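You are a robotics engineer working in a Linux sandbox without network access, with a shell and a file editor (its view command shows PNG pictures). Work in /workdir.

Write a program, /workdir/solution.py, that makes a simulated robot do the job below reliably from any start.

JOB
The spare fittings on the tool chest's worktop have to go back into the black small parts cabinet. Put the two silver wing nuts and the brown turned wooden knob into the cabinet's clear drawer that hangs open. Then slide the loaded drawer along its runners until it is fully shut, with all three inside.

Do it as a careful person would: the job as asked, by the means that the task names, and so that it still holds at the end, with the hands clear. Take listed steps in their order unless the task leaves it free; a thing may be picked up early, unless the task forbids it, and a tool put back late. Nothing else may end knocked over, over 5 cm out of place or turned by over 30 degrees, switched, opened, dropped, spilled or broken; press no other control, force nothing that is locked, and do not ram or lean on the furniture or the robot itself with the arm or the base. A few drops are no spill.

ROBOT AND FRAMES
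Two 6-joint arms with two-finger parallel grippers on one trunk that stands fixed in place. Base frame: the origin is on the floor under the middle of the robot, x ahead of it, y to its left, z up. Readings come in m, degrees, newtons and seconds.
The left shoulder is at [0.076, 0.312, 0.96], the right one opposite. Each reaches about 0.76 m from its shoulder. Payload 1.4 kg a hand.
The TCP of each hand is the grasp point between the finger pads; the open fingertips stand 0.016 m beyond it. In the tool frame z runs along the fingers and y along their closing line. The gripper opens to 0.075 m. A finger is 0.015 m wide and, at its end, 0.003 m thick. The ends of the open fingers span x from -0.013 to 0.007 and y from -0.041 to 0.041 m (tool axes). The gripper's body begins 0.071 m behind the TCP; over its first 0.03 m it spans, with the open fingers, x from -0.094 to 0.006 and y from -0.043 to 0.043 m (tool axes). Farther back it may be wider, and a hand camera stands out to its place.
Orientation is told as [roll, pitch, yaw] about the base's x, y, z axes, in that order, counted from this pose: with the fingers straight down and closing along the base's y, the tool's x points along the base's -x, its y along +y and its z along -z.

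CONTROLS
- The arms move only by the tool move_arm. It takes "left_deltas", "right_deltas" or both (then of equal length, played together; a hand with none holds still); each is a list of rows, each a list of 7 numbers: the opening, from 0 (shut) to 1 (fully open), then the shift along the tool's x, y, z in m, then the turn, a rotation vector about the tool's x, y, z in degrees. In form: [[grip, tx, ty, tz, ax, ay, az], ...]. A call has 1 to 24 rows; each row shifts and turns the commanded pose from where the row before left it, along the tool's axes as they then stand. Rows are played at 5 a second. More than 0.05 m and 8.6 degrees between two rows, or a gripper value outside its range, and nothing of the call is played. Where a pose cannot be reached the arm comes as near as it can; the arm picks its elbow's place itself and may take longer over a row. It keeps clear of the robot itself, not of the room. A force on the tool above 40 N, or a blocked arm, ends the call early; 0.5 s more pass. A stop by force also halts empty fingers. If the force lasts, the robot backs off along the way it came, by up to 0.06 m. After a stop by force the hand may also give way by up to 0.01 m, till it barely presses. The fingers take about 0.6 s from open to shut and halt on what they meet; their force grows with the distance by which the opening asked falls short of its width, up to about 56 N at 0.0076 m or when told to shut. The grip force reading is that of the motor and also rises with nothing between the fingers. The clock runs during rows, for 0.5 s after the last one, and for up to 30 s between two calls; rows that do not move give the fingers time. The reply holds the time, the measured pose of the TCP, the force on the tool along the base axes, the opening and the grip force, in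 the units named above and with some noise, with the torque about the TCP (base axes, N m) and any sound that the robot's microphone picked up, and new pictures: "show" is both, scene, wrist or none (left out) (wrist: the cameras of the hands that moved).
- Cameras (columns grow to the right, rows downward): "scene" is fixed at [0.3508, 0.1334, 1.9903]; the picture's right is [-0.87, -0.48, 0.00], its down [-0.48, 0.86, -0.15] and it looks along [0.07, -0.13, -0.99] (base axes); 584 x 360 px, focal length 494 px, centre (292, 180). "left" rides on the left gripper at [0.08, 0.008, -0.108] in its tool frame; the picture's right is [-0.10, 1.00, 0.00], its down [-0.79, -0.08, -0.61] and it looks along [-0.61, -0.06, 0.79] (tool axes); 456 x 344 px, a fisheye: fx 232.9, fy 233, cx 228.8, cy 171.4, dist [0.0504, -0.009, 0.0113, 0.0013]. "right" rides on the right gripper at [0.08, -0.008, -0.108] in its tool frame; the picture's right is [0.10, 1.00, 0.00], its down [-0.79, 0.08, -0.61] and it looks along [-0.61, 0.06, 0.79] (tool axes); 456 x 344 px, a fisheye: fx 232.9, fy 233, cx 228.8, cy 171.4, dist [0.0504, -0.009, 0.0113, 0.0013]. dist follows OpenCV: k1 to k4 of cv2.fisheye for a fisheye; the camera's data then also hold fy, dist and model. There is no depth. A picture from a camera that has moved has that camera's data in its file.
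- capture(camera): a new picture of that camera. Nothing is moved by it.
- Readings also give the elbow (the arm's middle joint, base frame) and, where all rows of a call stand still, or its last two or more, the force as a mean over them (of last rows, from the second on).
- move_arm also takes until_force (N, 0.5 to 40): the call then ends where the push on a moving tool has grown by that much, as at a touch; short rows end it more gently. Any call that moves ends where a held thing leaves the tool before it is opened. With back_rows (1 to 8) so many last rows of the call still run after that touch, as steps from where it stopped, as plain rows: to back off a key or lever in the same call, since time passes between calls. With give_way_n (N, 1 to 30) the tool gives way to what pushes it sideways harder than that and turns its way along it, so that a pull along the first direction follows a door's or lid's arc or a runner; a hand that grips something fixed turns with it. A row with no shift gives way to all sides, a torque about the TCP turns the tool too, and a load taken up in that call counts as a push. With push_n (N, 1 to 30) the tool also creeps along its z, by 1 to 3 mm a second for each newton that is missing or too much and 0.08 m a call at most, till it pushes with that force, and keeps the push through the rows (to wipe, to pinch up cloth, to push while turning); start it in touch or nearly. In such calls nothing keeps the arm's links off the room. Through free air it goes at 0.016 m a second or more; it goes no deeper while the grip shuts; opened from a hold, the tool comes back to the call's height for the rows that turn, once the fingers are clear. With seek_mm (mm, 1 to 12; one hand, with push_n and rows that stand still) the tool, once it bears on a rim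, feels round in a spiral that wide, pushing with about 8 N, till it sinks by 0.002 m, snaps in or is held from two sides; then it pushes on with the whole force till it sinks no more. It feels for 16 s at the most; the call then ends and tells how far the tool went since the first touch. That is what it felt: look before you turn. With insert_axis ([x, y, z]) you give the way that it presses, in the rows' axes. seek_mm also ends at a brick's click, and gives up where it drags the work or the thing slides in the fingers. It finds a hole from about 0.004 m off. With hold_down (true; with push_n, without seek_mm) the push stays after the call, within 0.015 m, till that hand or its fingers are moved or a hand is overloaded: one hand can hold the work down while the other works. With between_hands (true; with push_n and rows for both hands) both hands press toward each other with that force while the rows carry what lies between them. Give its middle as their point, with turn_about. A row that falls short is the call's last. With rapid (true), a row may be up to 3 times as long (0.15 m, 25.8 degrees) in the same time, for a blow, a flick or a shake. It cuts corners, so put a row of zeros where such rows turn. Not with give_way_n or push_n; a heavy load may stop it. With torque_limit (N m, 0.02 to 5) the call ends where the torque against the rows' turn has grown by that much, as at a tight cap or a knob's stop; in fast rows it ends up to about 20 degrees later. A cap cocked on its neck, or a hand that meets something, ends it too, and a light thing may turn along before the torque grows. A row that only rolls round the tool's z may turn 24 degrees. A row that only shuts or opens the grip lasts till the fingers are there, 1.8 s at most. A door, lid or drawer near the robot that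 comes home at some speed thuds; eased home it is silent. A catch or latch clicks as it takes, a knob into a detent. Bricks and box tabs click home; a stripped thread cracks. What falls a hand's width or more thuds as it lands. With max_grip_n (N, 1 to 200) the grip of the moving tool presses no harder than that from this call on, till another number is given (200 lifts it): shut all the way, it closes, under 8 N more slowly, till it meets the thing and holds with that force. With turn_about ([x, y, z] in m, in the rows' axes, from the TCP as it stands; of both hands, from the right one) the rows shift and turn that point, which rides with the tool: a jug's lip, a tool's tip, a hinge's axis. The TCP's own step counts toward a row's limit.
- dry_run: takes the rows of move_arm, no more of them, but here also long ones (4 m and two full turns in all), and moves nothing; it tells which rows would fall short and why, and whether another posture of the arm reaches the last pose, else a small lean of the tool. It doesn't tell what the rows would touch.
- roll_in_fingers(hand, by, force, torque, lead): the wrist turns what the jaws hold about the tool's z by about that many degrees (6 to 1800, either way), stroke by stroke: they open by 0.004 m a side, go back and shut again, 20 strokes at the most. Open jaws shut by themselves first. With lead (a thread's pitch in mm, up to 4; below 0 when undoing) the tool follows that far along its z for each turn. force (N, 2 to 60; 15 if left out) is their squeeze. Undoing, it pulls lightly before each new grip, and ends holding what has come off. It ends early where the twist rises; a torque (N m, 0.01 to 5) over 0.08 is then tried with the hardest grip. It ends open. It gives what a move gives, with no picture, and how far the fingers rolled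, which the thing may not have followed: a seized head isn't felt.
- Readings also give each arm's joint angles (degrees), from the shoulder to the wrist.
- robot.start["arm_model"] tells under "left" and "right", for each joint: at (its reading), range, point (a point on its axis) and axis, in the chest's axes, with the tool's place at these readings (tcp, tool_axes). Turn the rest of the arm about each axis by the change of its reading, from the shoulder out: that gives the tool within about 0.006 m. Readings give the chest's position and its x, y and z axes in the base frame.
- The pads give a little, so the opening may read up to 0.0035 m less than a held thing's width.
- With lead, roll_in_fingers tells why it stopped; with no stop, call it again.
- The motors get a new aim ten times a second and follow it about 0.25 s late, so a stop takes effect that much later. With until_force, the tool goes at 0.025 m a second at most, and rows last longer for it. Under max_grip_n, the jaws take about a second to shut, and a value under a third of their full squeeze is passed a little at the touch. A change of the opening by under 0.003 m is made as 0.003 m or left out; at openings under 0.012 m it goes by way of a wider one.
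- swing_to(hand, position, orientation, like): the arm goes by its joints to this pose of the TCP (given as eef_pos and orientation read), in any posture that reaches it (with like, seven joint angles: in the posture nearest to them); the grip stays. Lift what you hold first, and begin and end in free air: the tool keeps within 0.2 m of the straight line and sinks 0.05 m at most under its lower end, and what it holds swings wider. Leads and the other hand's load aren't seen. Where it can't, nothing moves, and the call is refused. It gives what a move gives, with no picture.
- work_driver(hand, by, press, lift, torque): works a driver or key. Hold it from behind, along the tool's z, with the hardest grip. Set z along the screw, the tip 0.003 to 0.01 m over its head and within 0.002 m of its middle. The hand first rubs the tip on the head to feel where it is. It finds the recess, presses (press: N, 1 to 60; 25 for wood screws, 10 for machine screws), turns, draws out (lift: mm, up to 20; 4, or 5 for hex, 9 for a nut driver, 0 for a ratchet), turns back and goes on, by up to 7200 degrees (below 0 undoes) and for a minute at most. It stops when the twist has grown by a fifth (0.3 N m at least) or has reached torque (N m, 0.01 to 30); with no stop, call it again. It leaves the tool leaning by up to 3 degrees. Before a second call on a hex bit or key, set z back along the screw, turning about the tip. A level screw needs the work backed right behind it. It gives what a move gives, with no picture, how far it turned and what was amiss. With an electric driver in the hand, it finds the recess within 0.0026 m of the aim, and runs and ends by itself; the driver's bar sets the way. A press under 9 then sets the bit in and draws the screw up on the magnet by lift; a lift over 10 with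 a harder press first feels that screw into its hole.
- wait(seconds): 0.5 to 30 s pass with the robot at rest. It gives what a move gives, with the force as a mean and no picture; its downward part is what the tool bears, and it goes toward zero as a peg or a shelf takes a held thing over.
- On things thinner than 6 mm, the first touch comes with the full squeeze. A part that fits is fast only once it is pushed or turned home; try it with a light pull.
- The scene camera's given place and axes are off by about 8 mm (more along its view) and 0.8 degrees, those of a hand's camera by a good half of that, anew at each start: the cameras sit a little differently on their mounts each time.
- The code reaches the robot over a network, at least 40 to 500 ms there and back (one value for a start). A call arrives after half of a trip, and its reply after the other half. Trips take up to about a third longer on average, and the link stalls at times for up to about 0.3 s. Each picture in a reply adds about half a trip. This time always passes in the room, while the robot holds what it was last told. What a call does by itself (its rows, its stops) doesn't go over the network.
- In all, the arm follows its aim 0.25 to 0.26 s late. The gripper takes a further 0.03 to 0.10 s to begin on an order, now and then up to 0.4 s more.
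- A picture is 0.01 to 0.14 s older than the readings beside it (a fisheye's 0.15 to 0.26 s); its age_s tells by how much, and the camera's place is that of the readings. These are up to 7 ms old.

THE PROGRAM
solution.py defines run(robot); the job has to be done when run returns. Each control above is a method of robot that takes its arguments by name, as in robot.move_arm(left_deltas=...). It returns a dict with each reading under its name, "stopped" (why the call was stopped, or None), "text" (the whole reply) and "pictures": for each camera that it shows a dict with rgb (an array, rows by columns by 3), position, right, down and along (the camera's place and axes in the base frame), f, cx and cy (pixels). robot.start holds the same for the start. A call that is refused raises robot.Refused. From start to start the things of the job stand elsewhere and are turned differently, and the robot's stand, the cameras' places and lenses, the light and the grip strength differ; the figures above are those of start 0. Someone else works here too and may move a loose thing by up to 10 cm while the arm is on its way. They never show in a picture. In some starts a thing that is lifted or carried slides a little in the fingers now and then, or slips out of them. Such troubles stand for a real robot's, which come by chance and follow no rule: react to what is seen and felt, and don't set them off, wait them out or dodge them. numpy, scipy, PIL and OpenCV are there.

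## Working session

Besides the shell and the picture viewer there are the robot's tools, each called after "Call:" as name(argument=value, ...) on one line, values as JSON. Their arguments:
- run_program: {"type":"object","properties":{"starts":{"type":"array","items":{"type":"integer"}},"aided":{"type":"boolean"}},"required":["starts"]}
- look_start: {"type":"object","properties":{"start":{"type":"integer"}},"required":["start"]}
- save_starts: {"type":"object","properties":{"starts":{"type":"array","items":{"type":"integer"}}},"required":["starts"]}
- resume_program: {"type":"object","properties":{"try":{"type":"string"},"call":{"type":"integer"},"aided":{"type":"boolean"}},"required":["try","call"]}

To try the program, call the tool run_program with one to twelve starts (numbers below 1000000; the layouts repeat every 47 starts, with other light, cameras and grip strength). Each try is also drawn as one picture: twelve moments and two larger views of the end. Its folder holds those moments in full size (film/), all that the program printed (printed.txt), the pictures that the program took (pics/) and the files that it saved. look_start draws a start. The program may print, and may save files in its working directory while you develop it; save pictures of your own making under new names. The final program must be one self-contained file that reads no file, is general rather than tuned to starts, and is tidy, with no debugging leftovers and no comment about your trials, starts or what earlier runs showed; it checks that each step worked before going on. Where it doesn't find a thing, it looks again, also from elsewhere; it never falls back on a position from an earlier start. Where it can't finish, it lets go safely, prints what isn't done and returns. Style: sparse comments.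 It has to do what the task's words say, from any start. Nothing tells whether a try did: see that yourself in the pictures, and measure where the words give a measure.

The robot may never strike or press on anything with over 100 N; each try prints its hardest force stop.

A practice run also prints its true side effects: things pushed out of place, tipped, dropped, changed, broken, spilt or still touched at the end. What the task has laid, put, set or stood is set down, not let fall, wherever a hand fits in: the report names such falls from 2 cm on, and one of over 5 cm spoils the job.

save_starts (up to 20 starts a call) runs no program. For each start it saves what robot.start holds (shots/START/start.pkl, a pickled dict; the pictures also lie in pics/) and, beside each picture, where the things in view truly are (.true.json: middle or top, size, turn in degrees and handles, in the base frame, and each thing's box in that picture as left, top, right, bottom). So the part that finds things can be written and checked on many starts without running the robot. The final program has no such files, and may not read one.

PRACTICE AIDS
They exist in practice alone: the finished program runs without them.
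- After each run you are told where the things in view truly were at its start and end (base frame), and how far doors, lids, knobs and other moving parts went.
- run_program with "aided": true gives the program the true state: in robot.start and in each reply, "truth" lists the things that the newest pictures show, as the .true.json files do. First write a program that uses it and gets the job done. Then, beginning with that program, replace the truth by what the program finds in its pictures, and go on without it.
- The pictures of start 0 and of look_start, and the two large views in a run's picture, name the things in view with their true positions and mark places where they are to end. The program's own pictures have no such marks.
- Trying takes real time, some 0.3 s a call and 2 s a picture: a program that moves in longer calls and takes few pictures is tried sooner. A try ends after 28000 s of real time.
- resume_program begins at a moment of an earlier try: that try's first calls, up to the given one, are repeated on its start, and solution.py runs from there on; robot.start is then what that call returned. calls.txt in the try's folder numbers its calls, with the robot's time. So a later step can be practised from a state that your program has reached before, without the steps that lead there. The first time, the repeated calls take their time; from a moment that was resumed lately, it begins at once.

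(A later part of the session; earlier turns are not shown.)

```bash
cd /workdir; wc -l src/*.py dev/spy.py; cat mk.sh; cat runs/010_start6/out.txt | head -150
```

```text
   37 src/a_base.py
  151 src/b_camera.py
  122 src/c_furniture.py
   31 src/c_part.py
  182 src/c_see.py
  101 src/d_arm.py
  165 src/e_hand.py
  160 src/f_plan.py
  294 src/g_job.py
   46 dev/spy.py
 1289 total
cat src/[a-g]_*.py dev/spy.py > solution.py
   7.5 #4   sees other [406, 229] 87 s0.00; knob [557, -86] 0 s0.95; nut [436, 90] 0 s0.94; nut [585, 59] 114 s0.87
  14.1 #6   look left sure [422, 305, 1069] err [0, 2, 1] [ 1.4 -0.6  1.3]
  14.1 #6   sees other [407, 212] 84 s0.00; nut [437, 87] 0 s0.88
  23.2 #9   look right sure [429, 34, 1067] err [-1, -7, -6] [-1.9  2.7 -0.8]
  23.2 #9   sees other [403, 224] 90 s0.00; knob [554, -88] 0 s0.98; nut [435, 87] 0 s0.93; nut [583, 57] 84 s0.87
  28.2 #10 furniture [725, 174, 870] 0.3584694181026986 -0.129 0.124 [np.float64(1.0), np.float64(0.967741935483871)]
  28.2 #10 plan knob [557, -86] 0 s0.95 (('right', 0), 'room', 24, 'cost', 0.5, 'back', 0.09, [22.0, 46.0, 48.0, 59.0, 7.0, -12.0])
  28.2 #10 plan nut [436, 90] 0 s0.94 (('left', 0), 'room', 72, 'cost', 0.5, 'back', 0.09, [-29.0, 55.0, 65.0, 70.0, 6.0, -29.0])
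  28.2 #10 plan nut [585, 59] 114 s0.87 (('left', 2), 'room', 9, 'cost', 8.7, 'back', 0.09, [-27.0, 51.0, 65.0, 38.0, -1.0, 57.0])
  33.4 #12   look right UNSURE [531, -107, 1005] err [-1, -7, -6] [-1.9  2.7 -0.8]
  33.4 #12   sees knob [552, -94] 0 s0.97; nut [582, 49] 120 s0.84
  37.4 #15   look right sure [541, -99, 947] err [0, -4, -5] [-1.5  2.4 -0. ]
  37.4 #15   sees knob [553, -91] 0 s0.97; nut [577, 52] 72 s0.92
  42.6 #18 GRIP knob gap 0.0153 miss [0, 0, 0] lead [0, 2, -6] F [-3.9 -1.8  0.6]
  51.8 #22   look right sure [664, 46, 1078] err [6, -1, -9] [-1.1  4.  -2. ]
  57.6 #25 heard thud
  64.8 #28   sees other [406, 228] 90 s0.00; nut [436, 90] 0 s0.94; nut [586, 60] 102 s0.87
  64.8 #28 change 0.61820334 0.013077058
  64.8 #28 MISSING {'nut': 2, 'knob': 0} out 0.124
  64.8 #28 plan nut [436, 90] 0 s0.94 (('left', 0), 'room', 72, 'cost', 0.5, 'back', 0.09, [-29.0, 55.0, 65.0, 70.0, 6.0, -29.0])
  64.8 #28 plan nut [586, 60] 102 s0.87 (('right', 2), 'room', 15, 'cost', 9.5, 'back', 0.045, [44.0, 14.0, 0.0, 71.0, -20.0, -55.0])
  71.8 #30   look left sure [420, 91, 980] err [3, 3, 1] [ 1.7 -0.2 -0.1]
  71.8 #30   sees nut [434, 86] 0 s0.87
  75.6 #33   look left sure [427, 86, 917] err [3, 3, 1] [ 1.8 -0.2 -0.1]
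  75.6 #33   sees nut [436, 86] 0 s0.92
  80.5 #36 GRIP nut gap 0.0115 miss [0, 0, 0] lead [0, 1, -6] F [-0.8  1.   2.1]
  90.0 #40   look left sure [655, 43, 1069] err [2, 2, 1] [1.  0.4 0.6]
  97.8 #44 heard thud
 107.4 #48   sees other [406, 228] 90 s0.00; nut [586, 60] 102 s0.86
 107.4 #48 change 0.28427097 0.010821311
 107.4 #48 MISSING {'nut': 1, 'knob': 0} out 0.124
 107.4 #48 plan nut [586, 60] 102 s0.86 (('right', 2), 'room', 15, 'cost', 9.5, 'back', 0.045, [44.0, 14.0, 0.0, 71.0, -20.0, -55.0])
 120.0 #52   look right sure [550, 55, 943] err [4, -2, -5] [-1.3  2.8 -1.4]
 120.0 #52   sees nut [585, 62] 102 s0.88
 127.4 #59   look right UNSURE [567, 69, 924] err [4, -2, -5] [-1.3  2.8 -1.4]
 127.4 #59   sees nut [589, 64] 102 s0.88
 135.9 #65 GRIP nut gap 0.0018 miss [-3, -2, 1] lead [-2, -3, -15] F [-4.3 -3.   0.9]
 137.8 #66 Trying again: the right hand finds no free way.
 140.5 #68   look right sure [558, 58, 937] err [4, -2, -2] [-1.3  1.6 -1.4]
 157.7 #75   sees other [406, 228] 90 s0.00; nut [586, 55] 102 s0.90
 157.7 #75 change 0.040870033 0.008141309
 157.7 #75 MISSING {'nut': 1, 'knob': 0} out 0.124
 157.7 #75 plan nut [586, 55] 102 s0.90 (('left', 2), 'room', 6, 'cost', 10.6, 'back', 0.09, [-27.0, 49.0, 63.0, 39.0, -1.0, 57.0])
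 167.4 #78   look left sure [552, 90, 982] err [5, 5, 2] [ 1.8 -0.1  1.1]
 167.4 #78   sees nut [588, 51] 96 s0.95
 173.5 #83   look left sure [572, 74, 923] err [4, 6, 2] [ 1.9 -0.1  1.1]
 173.5 #83   sees nut [587, 51] 96 s0.92
 178.3 #86 GRIP nut gap 0.0016 miss [0, 0, 0] lead [1, -1, -5] F [-3.7  2.3  0.6]
 188.1 #90   look left sure [657, 40, 1067] err [3, 2, 1] [0.9 0.5 1. ]
 204.1 #98   sees other [406, 228] 90 s0.00
 204.1 #98 change 0.31532028 0.011081219
 204.1 #98 MISSING {'nut': 0, 'knob': 0} out 0.124
 213.2 #101   look left sure [549, 21, 986] err [-1, 5, 1] [0.6 0.3 1.5]
 221.0 #105   look left sure [689, 10, 987] err [2, 2, -2] [ 1.  -0.8  1.7]
 227.9 #111 heard click
 238.6 #116 PUSHED True 0.0020000000000000018
 238.6 #116 Done: the wing nuts and the knob are in the drawer, and it is shut.
```

```bash
cd /workdir; cat src/a_base.py src/b_camera.py src/c_furniture.py
```

```text
"""Puts two wing nuts and a wooden knob into the open drawer of a parts cabinet and shuts it."""
import itertools

import cv2
import numpy as np
from scipy import ndimage
from scipy.spatial.transform import Rotation

X, Y, Z = np.eye(3)
FINGERS_DOWN = np.diag([-1.0, 1.0, -1.0])


class Trouble(Exception):
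    """A step that didn't work."""


def turn(vector):
    """Rotation matrices of rotation vectors in degrees."""
    return Rotation.from_rotvec(vector, degrees=True).as_matrix()


def turn_of(matrix):
    return Rotation.from_matrix(matrix).as_rotvec(degrees=True)


def unit(v):
    return v / np.maximum(np.linalg.norm(v, axis=-1, keepdims=True), 1e-12)


def norm(v):
    return np.linalg.norm(v, axis=-1)


def dot(a, b):
    return np.sum(a * b, axis=-1)


class View:
    """A picture with the place and axes (right, down, along) of its camera."""

    def __init__(self, picture):
        self.rgb = picture["rgb"]
        self.place = np.array(picture["position"], float)
        axes = np.column_stack([picture[k] for k in ("right", "down", "along")])
        self.axes = Rotation.from_matrix(axes).as_matrix()
        self.focal = np.array([picture["f"], picture.get("fy", picture["f"])])
        self.centre = np.array([picture["cx"], picture["cy"]]) - 0.5
        self.dist = picture["dist"] if picture.get("model") == "fisheye" else None
        self.hidden = np.zeros(self.rgb.shape[:2], bool)
        logs = np.log(self.rgb.astype(np.float32) + 12)
        self.light = logs.mean(axis=2)
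        self.warmth = cv2.GaussianBlur(logs[..., 0] - logs[..., 2], (0, 0), 0.8)

    def _bent(self, angle):
        return angle * np.polyval([*self.dist[::-1], 1.0], angle**2)

    def pixels(self, points):
        local = (points - self.place) @ self.axes
        if self.dist is None:
            return self.centre + self.focal * local[..., :2] / np.maximum(local[..., 2:], 1e-3)
        angle = np.arctan2(norm(local[..., :2]), local[..., 2])
        return self.centre + self.focal * unit(local[..., :2]) * self._bent(angle)[..., None]

    def rays(self, pixels):
        flat = (pixels - self.centre) / self.focal
        if self.dist is None:
            angle = np.arctan(norm(flat))
        else:
            table = np.linspace(0, 1.5, 300)
            angle = np.interp(norm(flat), self._bent(table), table)
        local = np.concatenate([unit(flat) * np.sin(angle)[..., None], np.cos(angle)[..., None]], -1)
        return local @ self.axes.T

    def on_level(self, pixels, height):
        rays = self.rays(np.asarray(pixels, float))
        return self.place + rays * ((height - self.place[2]) / np.minimum(rays[..., 2:], -1e-3))

    def shows(self, pixels, border=2):
        size = np.array(self.hidden.shape[::-1]) - 1
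        u, v = np.moveaxis(np.clip(np.rint(pixels), 0, size).astype(int), -1, 0)
        return np.all((pixels >= border) & (pixels <= size - border), axis=-1) & ~self.hidden[v, u]

    def moved(self, change, pivot):
        """The view with its camera shifted by change[:3] and turned by change[3:] about pivot."""
        view = object.__new__(View)
        rotation = turn(change[3:])
        view.__dict__.update(self.__dict__, axes=rotation @ self.axes,
                             place=pivot + rotation @ (self.place - pivot) + change[:3])
        return view


def sample(image, pixels):
    flat = np.reshape(pixels, (-1, 2))
    values = ndimage.map_coordinates(image, flat.T[::-1], order=1, mode="nearest")
    return values.reshape(np.shape(pixels)[:-1])


class Edges:
    """Points on straight edges, each with the side that is lighter or, if warm, more wood-coloured."""

    def __init__(self, lines, spacing):
        rows = []
        for start, end, side, warm in lines:
            start, end = np.array(start, float), np.array(end, float)
            count = max(1, round(norm(end - start) / spacing))
            for share in (np.arange(count) + 0.5) / count:
                rows.append([*(start + share * (end - start)), *unit(end - start), *side, warm])
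        rows = np.array(rows)
        self.points, self.along, self.side = rows[:, :3], rows[:, 3:6], rows[:, 6:9]
        self.warm = rows[:, 9] > 0

    def placed(self, origin, axes, keep=slice(None)):
        edges = object.__new__(Edges)
        edges.points = origin + self.points[keep] @ axes.T
        edges.along, edges.side = self.along[keep] @ axes.T, self.side[keep] @ axes.T
        edges.warm = self.warm[keep]
        return edges

    def project(self, view):
        pixels = view.pixels(self.points)
        along = unit(view.pixels(self.points + 1e-3 * self.along) - pixels)
        normal = np.stack([-along[:, 1], along[:, 0]], -1)
        side = view.pixels(self.points + 1e-3 * self.side) - pixels
        return pixels, normal * np.sign(dot(normal, side))[:, None]

    def steps(self, view, pixels, normal, offsets):
        """How strongly (0 to 1) the picture steps the right way at offsets across each edge."""
        spots = pixels[:, None] + offsets[:, None] * normal[:, None]
        rise = np.empty(spots.shape[:2])
        for rows, image, gain in ((~self.warm, view.light, 1.0), (self.warm, view.warmth, 2.5)):
            half = 0.9 * normal[rows, None]
            rise[rows] = gain * (sample(image, spots[rows] + half) - sample(image, spots[rows] - half))
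        rise = np.maximum(rise, 0) * view.shows(spots)
        return rise / (rise + 0.25)


def best_guess(table, offsets, slopes, spread, rng):
    """The change, in units of spread, that lays most edge points on steps of the table."""
    rows = np.arange(len(table))[:, None]
    step = offsets[1] - offsets[0]
    slopes = slopes * spread
    guesses = np.vstack([np.zeros(len(spread)), rng.normal(size=(5000, len(spread)))])
    for slack in (3.0, 2.0, 1.3, 0.8, 0.5):
        wide = ndimage.maximum_filter1d(table, 2 * int(slack / step) + 1, axis=1)
        wide = ndimage.gaussian_filter1d(wide, slack / step / 2, axis=1)
        columns = np.clip(np.rint((slopes @ guesses.T - offsets[0]) / step), 0, len(offsets) - 1)
        scores = wide[rows, columns.astype(int)].sum(axis=0) - 0.7 * dot(guesses, guesses)
        best = guesses[np.argsort(-scores)[:15]]
        near = np.linalg.inv(slopes.T @ slopes / len(table) / (0.45 * slack) ** 2 + 2 * np.eye(len(spread)))
        jitter = rng.normal(size=(15, 100, len(spread))) @ np.linalg.cholesky(near).T
        guesses = np.vstack([best, (best[:, None] + jitter).reshape(-1, len(spread))])
    return best[0]


def align(view, edges, pivot, spread, guess=None):
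    """The camera's shift and turn that lays the edges on the picture, and how many points agree."""
    spread = np.array(spread, float)
    guess = np.zeros(6) if guess is None else guess
    change, agree = guess.copy(), np.zeros(len(edges.points), bool)
    for reach in (None, 4.0, 3.0, 2.0, 2.0):
        now = view.moved(change, pivot)
        pixels, normal = edges.project(now)
        slopes = np.stack([dot(view.moved(change + 1e-3 * d, pivot).pixels(edges.points) - pixels, normal)
                           for d in np.diag(spread)], -1) / (1e-3 * spread)
        if reach is None:
            offsets = np.arange(-45, 45.1, 0.5)
            shown = view.shows(pixels, -20)
            if shown.sum() < 10:
                break
            table = edges.steps(now, pixels, normal, offsets)
            change += spread * best_guess(table[shown], offsets, slopes[shown], spread,
                                          np.random.default_rng(0))
            continue
        offsets = np.arange(-reach, reach + 0.01, 0.2)
        table = edges.steps(now, pixels, normal, offsets)
        peak = table.argmax(axis=1)
        strength = table.max(axis=1) * ((peak > 0) & (peak < len(offsets) - 1))
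        step = np.zeros(6)
        for _ in range(6):
            miss = offsets[peak] - slopes @ step
            weight = 0.5 * strength**2 / (1 + (miss / (0.3 * reach)) ** 2) ** 2
            step = np.linalg.solve(slopes.T @ (weight[:, None] * slopes) + np.diag(spread**-2),
                                   slopes.T @ (weight * offsets[peak]) - (change - guess) / spread**2)
        change += step
        agree = (strength > 0.3) & (np.abs(miss) < 1.0)
    return change, agree


# The furniture's frame has its origin on the worktop under the middle of the cabinet's
# front, with x into the cabinet. Lengths are in m.
TOP, SLAB = 0.87, 0.035
NEAR, FAR, RIGHT, LEFT = -0.42, 0.166, -0.3, 0.3
CABINET_DEPTH, CABINET_HALF, CABINET_HEIGHT = 0.158, 0.1995, 0.3
COLUMNS, ROWS = (-0.129, 0.0, 0.129), (0.008, 0.154)
DRAWER_HALF, DRAWER_HEIGHT, DRAWER_TRAVEL, WALL = 0.0606, 0.136, 0.125, 0.003
LIP_OUT, LIP_HALF, LIP_HEIGHT = 0.014, 0.038, 0.073


def box_distance(points, low, high):
    """Signed distance of points from a box."""
    over = np.maximum(np.subtract(low, points), points - np.asarray(high))
    return norm(np.maximum(over, 0)) + np.minimum(over.max(axis=-1), 0)


def box_corners(low, high):
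    return np.array(list(itertools.product(*zip(low, high))), float)


class Furniture:
    """The worktop with the cabinet, whose bottom drawer in one column stands out."""

    def __init__(self, x, y, yaw):
        self.origin, self.yaw, self.axes = np.array([x, y, TOP]), yaw, turn(yaw * Z)
        self.column, self.out = None, DRAWER_TRAVEL

    def local(self, points):
        return (points - self.origin) @ self.axes

    def world(self, points):
        return self.origin + np.asarray(points) @ self.axes.T

    def drawer(self):
        return (np.array([-self.out, self.column - DRAWER_HALF, ROWS[0]]),
                np.array([0, self.column + DRAWER_HALF, ROWS[0] + DRAWER_HEIGHT]))

    def lip(self, column, row):
        x = -self.out if (column, row) == (self.column, ROWS[0]) else 0
        return ((x - LIP_OUT, column - LIP_HALF, row + LIP_HEIGHT - 0.003),
                (x, column + LIP_HALF, row + LIP_HEIGHT + 0.003))

    def solids(self):
        cabinet = (0, -CABINET_HALF, 0), (CABINET_DEPTH, CABINET_HALF, CABINET_HEIGHT)
        return [cabinet] if self.column is None else [cabinet, self.lip(self.column, ROWS[0]), self.drawer()]

    def boxes(self, hollow=False):
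        """All that stands on the worktop, as boxes; the drawer solid or as its walls."""
        boxes = self.solids()[:1] + [self.lip(y, z) for y in COLUMNS for z in ROWS]
        low, high = self.drawer()
        if not hollow:
            return boxes + [(low, high)]
        return boxes + [(low, (low[0] + WALL, *high[1:])), (low, (0, low[1] + WALL, high[2])),
                        ((low[0], high[1] - WALL, low[2]), high)]

    def edges(self, view, spacing=0.012):
        """The edges of the worktop and the cabinet that a camera can see."""
        eye = self.local(view.place)
        half, high, deep = CABINET_HALF, CABINET_HEIGHT, CABINET_DEPTH
        front, side = -SLAB * (eye[0] < NEAR), -SLAB * (eye[1] < RIGHT)
        lines = [((NEAR, RIGHT, front), (NEAR, LEFT, front), X, 1),
                 ((NEAR, RIGHT, side), (0.1, RIGHT, side), Y, 1),
                 ((0, -half, 0), (0, half, 0), -X, 0)]
        for y, z in itertools.product(COLUMNS, ROWS):
            if (y, z) != (self.column, ROWS[0]):
                a, b, top = y - DRAWER_HALF, y + DRAWER_HALF, z + DRAWER_HEIGHT
                lines += [((0, a, z), (0, b, z), Z, 0), ((0, a, top), (0, b, top), -Z, 0),
                          ((0, a, z), (0, a, top), Y, 0), ((0, b, z), (0, b, top), -Y, 0)]
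        x = deep * (eye[2] > high)
        lines.append(((x, -half, high), (x, half, high), X + Z, 0))
        for sign in (-1, 1):
            if sign * eye[1] < half:
                lines.append(((0, sign * half, 0), (0, sign * half, high), sign * Y, 0))
                if eye[2] > high:
                    lines.append(((0, sign * half, high), (deep, sign * half, high), sign * Y, 0))
        return Edges(lines, spacing).placed(self.origin, self.axes)


def find_furniture(view):
    """The place of the worktop and its cabinet in a picture from above, or None."""
    angles = np.radians(np.arange(0, 360, 22.5))
    maps = []
    for image, gain in ((view.light, 1.0), (view.warmth, 2.5)):
        down, right = np.gradient(image * 1.8 * gain)
        for angle in angles:
            rise = np.maximum(right * np.cos(angle) + down * np.sin(angle), 0)
            rise = np.maximum(rise - np.abs(down * np.cos(angle) - right * np.sin(angle)), 0)
            maps.append(cv2.blur(cv2.dilate(rise / (rise + 0.25), np.ones((5, 5))), (3, 3)))
    maps = np.pad(maps, ((0, 0), (1, 1), (1, 1)))
    shifts = np.stack(np.meshgrid(np.arange(0.5, 1.0, 0.0125), np.arange(-0.4, 0.4, 0.0125), [0.0]), -1).reshape(-1, 3)
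    guesses = []
    for yaw in np.arange(-24, 25, 3.0):
        edges = Furniture(0.75, 0, yaw).edges(view, spacing=0.03)
        normal = edges.project(view)[1]
        layer = np.rint(np.arctan2(normal[:, 1], normal[:, 0]) / angles[1]).astype(int) % 16 + 16 * edges.warm
        pixels = np.rint(view.pixels(edges.points - 0.75 * X + shifts[:, None])).astype(int) + 1
        u, v = np.moveaxis(np.clip(pixels, 0, np.array(maps.shape[:0:-1]) - 1), -1, 0)
        scores = maps[layer, v, u].sum(axis=1)
        guesses += [(scores[i], *shifts[i, :2], yaw) for i in np.argsort(-scores)[:3]]
    fits = []
    for _, x, y, yaw in sorted(guesses, reverse=True)[:6]:
        change, agree = align(view, Furniture(x, y, yaw).edges(view), view.place, [0.02, 0.02, 0.012, 0.6, 0.6, 2])
        fits.append((agree.mean(), x, y, yaw, *change))
    share, x, y, yaw, *change = max(fits)
    if share < 0.25:
        return None
    origin = view.place + turn(-change[5] * Z) @ (np.array([x, y, TOP]) - view.place - change[:3])
    return Furniture(*origin[:2], yaw - change[5])


def drawer_out(view, furniture, column):
    """How far a bottom drawer stands out: where the bare wood ends on either side of its lip."""
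    outs = []
    for sign in (1, -1):
        x, y = np.mgrid[-0.16:0.015:0.001, 0.043:0.056:0.002]
        points = furniture.world(np.stack([x, column + sign * y, np.full(x.shape, ROWS[0])], -1))
        fall = -ndimage.gaussian_filter1d(sample(view.warmth, view.pixels(points)).mean(axis=1), 2.5, order=1)
        first = np.argmax(fall > 0.45 * fall.max())
        outs.append(-x[first + fall[first:first + 10].argmax(), 0])
    return float(np.clip(min(outs), 0, DRAWER_TRAVEL))
```

```bash
cd /workdir; cat src/c_part.py src/c_see.py
```

```text
class Part:
    """A loose thing: its kind, its place on the worktop, and the heading of its long axis."""

    def __init__(self, kind, place, heading=0.0, upright=True, score=0.0, half=None):
        self.kind, self.place, self.heading = kind, np.array([place[0], place[1], TOP]), heading
        self.upright, self.score = upright, score
        self.half = half or {"nut": (0.018, 0.006 if upright else 0.01), "knob": (0.018 if upright else 0.026, 0.018)}[kind]
        self.height = 0.04 if kind == "knob" else 0.019

    def distance(self, points):
        local = (points - self.place) @ turn(self.heading * Z)
        return box_distance(local, (-self.half[0], -self.half[1], 0), (*self.half, self.height))

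    def grips(self):
        """Ways to hold it: point, headings of the hand, opening, lowest fingertip, cost."""
        around = np.arange(0, 360, 12.0)
        square = self.heading + np.array([-12, 0, 12, 168, 180, 192])
        skew = self.heading + np.array([-24, -12, 0, 12, 24, 156, 168, 180, 192, 204])
        if self.kind == "knob" and self.upright:
            return [(0.033 * Z, around, 0.04, 0.0275, 0.0), (0.033 * Z, around, 0.028, 0.0275, 1.5),
                    (0.012 * Z, around, 0.062, 0.003, 1.2)]
        if self.kind == "knob":
            return [(0.017 * Z, skew, 0.064, 0.004, 0.0), (0.014 * Z, square + 90, 0.068, 0.003, 6.0)]
        if not self.upright:
            return [(0.004 * Z, skew, 0.04, 0.001, 0.0), (0.004 * Z, square + 90, 0.058, 0.001, 4.0)]
        wing = 0.013 * turn(self.heading * Z)[:, 0]
        return [(0.005 * Z, skew, 0.034, 0.0015, 0.0), (0.005 * Z, skew, 0.024, 0.0015, 1.5),
                (0.014 * Z + wing, skew, 0.015, 0.005, 3.5), (0.014 * Z - wing, skew, 0.015, 0.005, 3.5),
                (0.014 * Z, square + 90, 0.056, 0.003, 4.5)]


CELL, LEVEL = 0.001, 0.008
RAW = False


def disc(radius, z, step=0.0008):
    x, y = np.mgrid[-radius:radius:step, -radius:radius:step].reshape(2, -1) + step / 2
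    return np.column_stack([x, y, np.full(len(x), z)])[np.hypot(x, y) < radius]


def nut_shapes():
    """For each way a wing nut can lie, the points that shine grey from above; its wings along x."""
    boss = np.vstack([disc(0.006 - z / 8, z) for z in np.linspace(0, 0.008, 9)])
    wing = np.vstack([disc(0.004, y)[:, [0, 2, 1]] + (0.005 + s, 0, 0.005 + s)
                      for s in np.linspace(0, 0.01, 6) for y in (-0.001, 0, 0.001)])
    wings = np.vstack([wing, wing * (-1, 1, 1)])
    out, up = np.abs(wings[:, 0]), wings[:, 2]
    ridge = wings[(up - out > 0.0045) | (up + out > 0.034)]
    lying = np.vstack([boss, wings]) @ turn(96 * X).T + (0, 0.006, 0.005)
    return {True: np.vstack([ridge, disc(0.005, 0.008)]), False: lying[lying[:, 2] > 0.002]}


def knob_shapes():
    """The knob standing on its head, and lying with its stem along x."""
    head = [disc(0.02 * np.cos(a), 0.0125 * np.sin(a)) for a in np.linspace(-1.3, 1.3, 9)]
    knob = np.vstack(head + [disc(0.0075, z) for z in np.linspace(0.012, 0.0265, 6)])
    return {True: knob + 0.0125 * Z, False: knob @ turn(116.5 * Y).T + 0.0187 * Z}


SHAPES = {"nut": nut_shapes(), "knob": knob_shapes()}


def round_kernel(size):
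    return cv2.getStructuringElement(cv2.MORPH_ELLIPSE, (size, size))


class Flat:
    """A picture of the worktop, laid on a plane, as differences from the bare wood around.

    The plane is the worktop's own or, for a close look at a place, one that faces the camera.
    """

    def __init__(self, view, furniture, near=None):
        self.eye, self.furniture = furniture.local(view.place), furniture
        self.corner, self.sides = np.array([NEAR, RIGHT, LEVEL]), np.array([X, Y])
        size = np.array([FAR - NEAR, LEFT - RIGHT])
        if near is not None:
            near = furniture.local(near) * (1, 1, 0) + LEVEL * Z
            across = unit(np.cross(Z, near - self.eye))
            self.sides, size = np.array([unit(np.cross(near - self.eye, across)), across]), np.full(2, 0.17)
            self.corner = near - size / 2 @ self.sides
        cells = np.moveaxis(np.indices(2 * (size / CELL / 2).astype(int)), 0, -1)
        rays = self.rays(cells)
        pixels = view.pixels(furniture.world(self.eye + rays)).astype(np.float32)
        self.grain = norm(rays) / view.focal[0] / CELL
        self.shown = view.shows(pixels) & (norm(rays[..., :2]) < -rays[..., 2] * (1.7 if near is None else 20))
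        rays = (rays * self.eye[2] / np.maximum(-rays[..., 2:], 1e-3) + 1e-9).astype(np.float32)
        x, y, _ = np.moveaxis(self.eye + rays, -1, 0)
        bare = self.shown & (x > NEAR) & (x < FAR) & (y > RIGHT) & (y < LEFT)
        for box in furniture.solids():
            low, high = ((corner - self.eye).astype(np.float32) / rays for corner in box)
            enter, leave = np.minimum(low, high).max(axis=-1), np.maximum(low, high).min(axis=-1)
            bare &= np.maximum(enter, 0) > np.minimum(leave, 1)
        inside = cv2.distanceTransform(np.pad(bare, 1).astype(np.uint8), cv2.DIST_L2, 5)[1:-1, 1:-1]
        self.seen = inside > 2 + 1.3 * self.grain
        self.logs = np.log(cv2.remap(view.rgb, pixels, None, cv2.INTER_LINEAR).astype(np.float32) + 12)
        red, green, blue = np.moveaxis(self.logs - self.wood(), -1, 0) * self.seen
        self.dark, self.cool, self.red = -(red + green + blue) / 3, blue - red, red - green

    def wood(self):
        seen, logs = self.seen[::2, ::2], self.logs[::2, ::2]
        wood = filler = np.median(logs[seen], axis=0) if seen.any() else np.zeros(3)
        for limit in (0.5, 0.25):
            plain = (seen & (np.abs(logs - wood).max(axis=-1) < limit))[..., None].astype(np.float32)
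            weight = cv2.GaussianBlur(plain, (0, 0), 12)[..., None]
            around = (cv2.GaussianBlur(logs * plain, (0, 0), 12) + 0.01 * filler) / (weight + 0.01)
            plain = plain + seen[..., None] * (logs.mean(axis=-1, keepdims=True) > filler.mean()) * (limit > 0.4)
            levels = np.clip((np.where(plain, logs, around) - 3.4) * 115, 0, 255).astype(np.uint8)
            wood = cv2.medianBlur(levels, 41).astype(np.float32) / 115 + 3.4
        return cv2.resize(cv2.blur(wood, (5, 5)), self.seen.shape[::-1])

    def rays(self, cells):
        return self.corner + CELL * np.asarray(cells) @ self.sides - self.eye

    def foot(self, cell):
        """Where on the worktop a thing stands that shows at a cell, in the furniture's frame."""
        ray = self.rays(cell)
        return self.eye + ray * (self.eye[2] - LEVEL) / max(-ray[2], 1e-3) - LEVEL * Z

    def cells(self, points):
        normal, rays = np.cross(*self.sides), points - self.eye
        spots = self.eye + rays * (dot(self.corner - self.eye, normal) / dot(rays, normal))[..., None]
        return (spots - self.corner) @ self.sides.T / CELL

    @staticmethod
    def patch(image, cell, half):
        return cv2.getRectSubPix(np.pad(image.astype(np.float32), 1), (2 * half + 1,) * 2,
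                                 (float(cell[1]) + 1, float(cell[0]) + 1))

    def stamp(self, points, cell, half):
        """How a body that stands at a cell covers the cells around it."""
        spots = np.rint(self.cells(self.foot(cell) + points) - cell) + half
        stamp = np.zeros((2 * half + 1, 2 * half + 1), np.float32)
        stamp[tuple(np.clip(spots, 0, 2 * half).astype(int).T)] = 1
        stamp = cv2.morphologyEx(stamp, cv2.MORPH_CLOSE, np.ones((3, 3)))
        return cv2.GaussianBlur(stamp, (0, 0), 0.6 + 0.5 * self.patch(self.grain, cell, 0).item())

    def fit(self, kind, image, cell, half, reach):
        """The pose near a cell in which a nut or the knob is most like the image."""
        poses = [(True, heading) for heading in range(0, 180 if kind == "nut" else 1, 6)]
        poses += [(False, heading) for heading in range(0, 360, 15)]
        for _ in range(3):
            stamps = [self.stamp(SHAPES[kind][upright] @ turn(heading * Z).T, cell, half) for upright, heading in poses]
            window = cv2.dilate((np.max(stamps, axis=0) > 0.3).astype(np.float32), round_kernel(9))
            near, seen = (self.patch(layer, cell, half + reach) for layer in (image, self.seen))
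            energy = np.maximum(cv2.matchTemplate(near**2, window, cv2.TM_CCORR), 1e-3)
            fits = []
            for (upright, heading), stamp in zip(poses, stamps):
                match = cv2.matchTemplate(near, stamp, cv2.TM_CCORR) / np.sum(stamp**2)
                shown = cv2.matchTemplate(seen, stamp**2, cv2.TM_CCORR) / np.sum(stamp**2)
                score = match * np.sqrt(np.sum(stamp**2) / energy / np.maximum(shown, 0.7))
                score = score * np.sqrt(energy / energy.max()) ** 0.5
                i = np.unravel_index(score.argmax(), score.shape)
                fits.append((score[i] - 0.03 * (not upright), upright, heading, i, shown[i], match[i]))
            score, upright, heading, i, shown, contrast = max(fits)
            cell = np.add(cell, i) - reach
            if norm(np.subtract(i, reach)) < 5:
                break
        part = Part(kind, self.furniture.world(self.foot(cell)), heading + self.furniture.yaw, upright, score)
        part.seen, part.contrast, part.cell = shown, contrast, cell
        return part

    def shows(self, part):
        """Whether nearly all of a part's place is in sight."""
        points = SHAPES[part.kind][part.upright] @ turn((part.heading - self.furniture.yaw) * Z).T
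        cells = self.cells(self.furniture.local(part.place) + points)
        return ndimage.map_coordinates(self.seen.astype(float), cells.T, order=0).mean() > 0.8

    def things(self):
        found = []
        dark, cool, red = (cv2.GaussianBlur(layer, (0, 0), 1) for layer in (self.dark, self.cool, self.red))
        brown = (np.clip(dark / 0.25 - 0.5, 0, 1) * np.clip(red / 0.06 - 0.3, 0, 1)
                 * np.clip((2.6 * dark + cool) / 0.2 + 0.5, 0, 1))
        odd = ((dark > 0.35) | (np.abs(cool) > 0.13)).astype(np.uint8)
        bulk = cv2.morphologyEx(cv2.morphologyEx(odd, cv2.MORPH_CLOSE, round_kernel(5)), cv2.MORPH_OPEN, round_kernel(15))
        count, labels = cv2.connectedComponents(bulk)
        for label in range(1, count):
            blob = labels == label
            cells = np.argwhere(blob)
            if brown[blob].mean() > 0.45:
                found.append(self.fit("knob", brown, np.rint(cells.mean(axis=0)), 70, 25))
            elif len(cells) > 900 or cool[blob].mean() < 0:
                middle, size, heading = cv2.minAreaRect(cells.astype(np.float32))
                found.append(Part("other", self.furniture.world(self.foot(middle)), heading + self.furniture.yaw,
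                                  half=(size[0] * CELL / 2, size[1] * CELL / 2)))
            else:
                bulk[blob] = 0
        grey = np.maximum(self.cool - 0.03, 0) * (cv2.dilate(bulk, round_kernel(9)) == 0)
        spots = cv2.GaussianBlur(grey, (0, 0), 3.5) - cv2.GaussianBlur(grey, (0, 0), 10)
        peaks = (spots == cv2.dilate(spots, round_kernel(31))) & (spots > 0.03) & self.seen
        detail = self.dark - cv2.GaussianBlur(self.dark, (0, 0), 4)
        for cell in sorted(np.argwhere(peaks), key=lambda c: -spots[tuple(c)])[:6]:
            nut = self.fit("nut", grey, cell, 45, 10)
            nut.spot = spots[tuple(cell)]
            nut.rough = self.patch(detail, nut.cell, 8).std()
            nut.dark = self.patch(self.dark, nut.cell, 8).mean()
            if RAW or (nut.score > 0.7 and nut.seen > 0.6 and nut.contrast > 0.08 and nut.rough > 0.06
                       and all(thing.distance(nut.place) > 0.01 for thing in found)):
                found.append(nut)
        return [thing for thing in found if RAW or thing.kind != "knob" or thing.score > 0.75]


def drawer_changed(before, after, furniture):
    """Whether two pictures from above differ by a thing on the drawer's floor."""
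    low, high = furniture.drawer()
    x, y = np.mgrid[low[0] + 0.005:0.02:CELL, low[1] + 0.005:high[1] - 0.005:CELL]
    pixels = after.pixels(furniture.world(np.stack([x, y, np.full(x.shape, 0.018)], -1)))
    change = cv2.GaussianBlur(sample(after.light - before.light, pixels), (0, 0), 1.5)
    change = cv2.GaussianBlur(np.abs(change - np.median(change)), (0, 0), 5)
    print("change", change.max(), np.median(change))
    return bool(change.max() > np.median(change) + 0.03)
```

```bash
cd /workdir; cat src/d_arm.py src/e_hand.py
```

```text
SIDES = {"left": 1, "right": -1}
ARM_BASE, SHOULDER_OUT = np.array([0.06, 0.3, 0.96]), 0.02
UPPER_ARM, FOREARM, WRIST_LINK = 0.264, 0.2523, 0.0739
WRIST_TO_TCP = np.array([0.044, 0, 0.1664])
# Joints here: azimuth, upper arm's rise, elbow's bend, wrist's pitch, yaw and roll, in degrees.
JOINT_LOW = np.array([-140, -28, 18, -74, -85, -115])
JOINT_HIGH = np.array([140, 175, 158, 98, 85, 115])
FULL_GAP = 0.075
# A finger's sections in the tool frame: z, lowest x, thickness.
FINGER = ((0.016, -0.008, 0.003), (0.008, -0.016, 0.005), (0, -0.024, 0.006), (-0.011, -0.037, 0.009),
          (-0.024, -0.056, 0.014), (-0.038, -0.094, 0.021), (-0.05, -0.094, 0.026), (-0.062, -0.094, 0.024))
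FINGER_FACE = 0.006


def arm_frames(side, joints):
    """Elbow, wrist, the wrist's centre, its yaw axis, and the tool's place and axes."""
    azimuth, rise, bend, pitch, yaw, roll = np.moveaxis(np.radians(joints)[..., None], -2, 0)
    out, across = np.cos(azimuth) * X + np.sin(azimuth) * Y, np.cos(azimuth) * Y - np.sin(azimuth) * X

    def way(angle):
        return np.cos(angle) * out + np.sin(angle) * Z

    elbow = ARM_BASE * (1, SIDES[side], 1) + SHOULDER_OUT * out + UPPER_ARM * way(rise)
    wrist = elbow + FOREARM * way(rise - bend)
    slope = rise - bend - pitch
    centre, back = wrist + WRIST_LINK * way(slope), way(slope + np.pi / 2)
    z = np.cos(yaw) * way(slope) + np.sin(yaw) * across
    x = -np.cos(roll) * back - np.sin(roll) * np.cross(z, back)
    axes = np.stack([x, np.cross(z, x), z], -1)
    return elbow, wrist, centre, back, centre + axes @ WRIST_TO_TCP, axes


def joints_for(side, place, axes, least_bend=0.0):
    centre = place - axes @ WRIST_TO_TCP - ARM_BASE * (1, SIDES[side], 1)
    out = unit(centre * (1, 1, 0))
    x, z = np.broadcast_arrays(axes[..., 0], axes[..., 2], centre)[:2]
    slope = np.arctan2(z[..., 2], dot(z, out))
    back = np.cos(slope)[..., None] * Z - np.sin(slope)[..., None] * out
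    far = dot(centre, out) - SHOULDER_OUT - WRIST_LINK * np.cos(slope)
    high = centre[..., 2] - WRIST_LINK * np.sin(slope)
    bend = np.arccos(np.clip((far**2 + high**2 - UPPER_ARM**2 - FOREARM**2) / (2 * UPPER_ARM * FOREARM),
                             -1, np.cos(np.radians(least_bend))))
    rise = np.arctan2(high, far) + np.arctan2(FOREARM * np.sin(bend), UPPER_ARM + FOREARM * np.cos(bend))
    return np.degrees(np.stack([np.arctan2(out[..., 1], out[..., 0]), rise, bend, rise - bend - slope,
                                np.arcsin(dot(z, np.cross(Z, out))),
                                np.arctan2(dot(np.cross(x, back), z), -dot(back, x))], -1))


def joint_room(joints):
    """How many degrees the joint nearest to its limit has left."""
    return np.minimum(joints - JOINT_LOW, JOINT_HIGH - joints).min(axis=-1)


def within_reach(side, place, axes):
    joints = joints_for(side, place, axes, least_bend=11)
    return arm_frames(side, np.clip(joints, JOINT_LOW - (0, 0, 7, 0, 0, 0), JOINT_HIGH + 1))[4:]


def attitude(heading, pitch, lean=0.0):
    """Tool axes: fingers pitched forward from straight down, leant sideways, turned to heading."""
    heading, pitch, lean = (a[..., None] for a in np.broadcast_arrays(heading, pitch, lean))
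    return turn(heading * Z) @ turn(lean * X) @ turn(-pitch * Y) @ FINGERS_DOWN


def finger_points(gap, sign):
    return np.array([(x, sign * (gap / 2 + y), z) for z, low, thick in FINGER for y in (0, thick)
                     for x in np.linspace(low, FINGER_FACE, 2 + int((FINGER_FACE - low) / 0.014))])


def body_points():
    return np.array([(x, y, z) for x in np.linspace(-0.094, FINGER_FACE, 7)
                     for y in np.linspace(-0.043, 0.043, 6) for z in (-0.071, -0.09)
                     if abs(y) > 0.04 or not -0.09 < x < 0])


def arm_spheres(side, joints, gap, load=None):
    """Centres and radii of spheres that cover the hand, its load and the forearm."""
    elbow, wrist, centre, back, place, axes = arm_frames(side, joints)
    shell = np.vstack([finger_points(gap, 1), finger_points(gap, -1), body_points()])
    balls = [(-0.044, 0, z, 0.031) for z in (-0.105, -0.13, -0.155, -0.18)]
    balls += [(x, 0, -0.118, 0.006) for x in np.arange(-0.01, 0.07, 0.013)]
    balls += [(0.086, 0.008 * SIDES[side], -0.117, 0.019)] + ([load] if load is not None else [])
    balls = np.vstack([np.column_stack([shell, np.zeros(len(shell))]), balls])
    links = [centre + 0.04 * back, centre + 0.065 * back] + [wrist + s * (elbow - wrist) for s in np.linspace(0, 1, 6)]
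    points = np.concatenate([place[..., None, :] + balls[:, :3] @ np.swapaxes(axes, -1, -2), np.stack(links, -2)], -2)
    return points, np.concatenate([balls[:, 3], np.full(len(links), 0.04)])


def finger_outline(gap):
    """The edges by which the fingers stand out against the background in their own camera."""
    inner = ((4.8, 0.4, 16.8), (-6.7, 0.5, 16.8), (-24, 1.2, 0), (-40, 2.8, -15))
    outer = ((4.8, 3.0, 16.8), (4.8, 7.9, -10.1), (4.8, 14.1, -25), (4.8, 20.4, -40))
    tip = ((4.8, 0.7, 16.8), (4.8, 2.4, 16.8))
    lines = []
    for sign in (1, -1):
        for path, side in ((inner, -sign * Y), (outer, sign * Y), (tip, Z), (tip, Z), (tip, Z)):
            path = (np.array(path) / 1000 + gap / 2 * Y) * (1, sign, 1)
            lines += [(a, b, side, 0) for a, b in zip(path, path[1:])]
    return Edges(lines, 0.002)


class Hand:
    """One arm. Its poses are true ones: the readings corrected by what its camera sees."""

    def __init__(self, robot, side):
        self.robot, self.side = robot, side
        self.opening = 1.0
        self.grasp = self.load = None
        self.mount, self.mount_share = None, -1
        self.error = np.zeros(6)
        self.sighted = None
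        self.take(robot.start)
        self.aim = self.read

    def take(self, reply):
        angles = reply[f"{self.side}_orientation"]
        self.read = (np.array(reply[f"{self.side}_eef_pos"]),
                     Rotation.from_euler("xyz", angles, degrees=True).as_matrix() @ FINGERS_DOWN)
        self.gap = reply[f"{self.side}_finger_gap"]
        self.force = np.array(reply[f"{self.side}_force"])
        self.heard = str(reply.get("heard", ""))
        return reply

    def arm_plane(self, place, axes):
        azimuth = joints_for(self.side, place, axes)[..., :1]
        return turn((azimuth * Z).reshape(-1, 3)).reshape(*azimuth.shape[:-1], 3, 3)

    def error_at(self, place, axes):
        return (self.error.reshape(2, 3) @ self.arm_plane(place, axes).T).ravel()

    @property
    def pose(self):
        error = self.error_at(*self.read)
        return self.read[0] + error[:3], turn(error[3:]) @ self.read[1]

    @property
    def joints(self):
        return joints_for(self.side, *self.pose)

    def as_read(self, place, axes):
        plane = self.arm_plane(place, axes)
        return place - plane @ self.error[:3], plane @ turn(-self.error[3:]) @ np.swapaxes(plane, -1, -2) @ axes

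    def slack(self, place, axes):
        """How many degrees the joints have to spare at these poses."""
        return joint_room(joints_for(self.side, *self.as_read(place, axes)))

    def play(self, aims, **options):
        """Plays poses as the motors count them. False if a force stopped the arm."""
        for first in range(0, len(aims), 24):
            rows = []
            for aim in aims[first:first + 24]:
                place, axes = within_reach(self.side, *aim)
                shift, twist = (place - self.aim[0]) @ self.aim[1], turn_of(self.aim[1].T @ axes)
                rows.append([self.opening, *shift.tolist(), *twist.tolist()])
                self.aim = place, axes
            reply = self.take(self.robot.move_arm(**{f"{self.side}_deltas": rows}, **options))
            if reply["stopped"] or "out of reach" in reply["text"]:
                self.aim = self.read
                return False
        return True

    def follow(self, path, step, **options):
        """Moves along path(share), easing in and out, by at most step per row."""
        shares = np.linspace(0, 1, 25)
        places, axes = (np.array(part) for part in zip(*map(path, shares)))
        twists = turn_of(axes[1:] @ np.swapaxes(axes[:-1], 1, 2))
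        rows = np.cumsum([0, *np.maximum(norm(np.diff(places, axis=0)) / step, norm(twists) / 5.5) + 1e-6])
        count = int(1.25 * rows[-1]) + 2
        even = np.arange(1, count + 1) / count
        eased = even - np.sin(2 * np.pi * even) / (8 * np.pi)
        place, axes = self.as_read(*path(0))
        lead, twist = self.aim[0] - place, turn_of(self.aim[1] @ axes.T)
        aims = []
        for done, share in zip(even, np.interp(eased * rows[-1], rows, shares)):
            place, axes = self.as_read(*path(share))
            aims.append((place + (1 - done) * lead, turn((1 - done) * twist) @ axes))
        return self.play(aims + aims[-1:], **options)

    def line(self, place, axes=None, step=0.015, **options):
        start, start_axes = self.pose
        twist = np.zeros(3) if axes is None else turn_of(axes @ start_axes.T)
        return self.follow(lambda s: (start + s * (place - start), turn(s * twist) @ start_axes), step, **options)

    def swing(self, joints, step=0.035):
        start = self.joints
        return self.follow(lambda s: arm_frames(self.side, start + s * (joints - start))[4:], step)

    def settle(self, place, axes, within=0.0015, tries=4):
        """Leads the aim beyond the goal until sag and friction are made up for."""
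        place, axes = self.as_read(place, axes)
        for _ in range(tries):
            if norm(place - self.read[0]) < within:
                return True
            lead = self.aim[0] - self.read[0]
            lead *= min(1, 0.022 / norm(lead))
            twist = np.clip(turn_of(self.aim[1] @ self.read[1].T), -2, 2)
            aim = place + lead, turn(twist) @ axes
            if not self.play([aim, aim]):
                break
        return norm(place - self.read[0]) < within

    def open_to(self, gap, rows=2):
        self.opening = float(np.clip(gap / FULL_GAP, 0, 1))
        self.play([self.aim] * rows)

    def take_load(self, grasp):
        if self.gap > 0.0008:
            middle = grasp.part.place + (0.014 if grasp.part.kind == "knob" else 0.009) * Z
            self.grasp, self.load = grasp, (*((middle - grasp.place()) @ grasp.axes), 0.022)

    def check_load(self):
        if self.load is not None and self.gap < 0.0008:
            self.load = None
            raise Trouble(f"the {self.grasp.part.kind} has slipped out")

    def hide_in(self, view):
        points, radii = arm_spheres(self.side, self.joints, self.gap)
        hidden = view.hidden.astype(np.uint8)
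        for pixel, radius in zip(view.pixels(points), (radii + 0.02) * view.focal[0] / norm(points - view.place)):
            cv2.circle(hidden, np.rint(pixel).astype(int).tolist(), int(radius), 1, -1)
        view.hidden = hidden > 0

    def calibrate(self, picture):
        """Finds where the camera sits on the hand from the outline of the wide open fingers."""
        view = View(picture)
        place, axes = self.read
        view.place, view.axes = (view.place - place) @ axes, axes.T @ view.axes
        change, agree = align(view, finger_outline(self.gap), view.place, [0.004] * 3 + [0.4] * 3)
        if agree.mean() > self.mount_share:
            view = view.moved(change * (agree.mean() > 0.5), view.place)
            self.mount, self.mount_share = (view.place, view.axes), agree.mean()

    def look(self, furniture):
        """A picture from this hand, placed by the furniture's edges, which also corrects the pose."""
        picture = self.robot.capture(camera=self.side)["pictures"][self.side]
        if self.gap > 0.07 and self.mount_share < 0.95:
            self.calibrate(picture)
        view = View(picture)
        view.place, view.axes = self.mount
        place, axes = self.read
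        for points in (finger_points(self.gap, 1), finger_points(self.gap, -1), self.shell()):
            outline = cv2.convexHull(np.rint(view.pixels(points)).astype(np.int32))
            view.hidden = cv2.fillConvexPoly(view.hidden.astype(np.uint8), outline, 1) > 0
        view.place, view.axes = place + axes @ view.place, axes @ view.axes
        guess = self.error_at(place, axes)
        if self.sighted is None:
            spread = [0.014, 0.014, 0.01] + [2.8] * 3
        else:
            near = norm(place - self.sighted[0]) < 0.08 and norm(turn_of(axes @ self.sighted[1].T)) < 15
            spread = [0.002] * 3 + [0.6] * 3 if near else [0.004] * 3 + [1.5] * 3
        edges = furniture.edges(view)
        change, agree = align(view, edges, place, spread, guess)
        shown = view.shows(view.moved(change, place).pixels(edges.points))
        self.sure = agree.sum() >= max(25, 0.35 * shown.sum())
        if self.sure:
            self.error = (change.reshape(2, 3) @ self.arm_plane(place, axes)).ravel()
            self.sighted = self.read
        return view.moved(self.error_at(place, axes), place)

    def shell(self):
        half = max(0.045, self.gap / 2 + 0.022)
        return np.vstack([box_corners((-0.09, -half, -0.09), (FINGER_FACE, half, -0.055)),
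                          box_corners((-0.07, -0.03, -0.13), (-0.02, 0.03, -0.09))])
```

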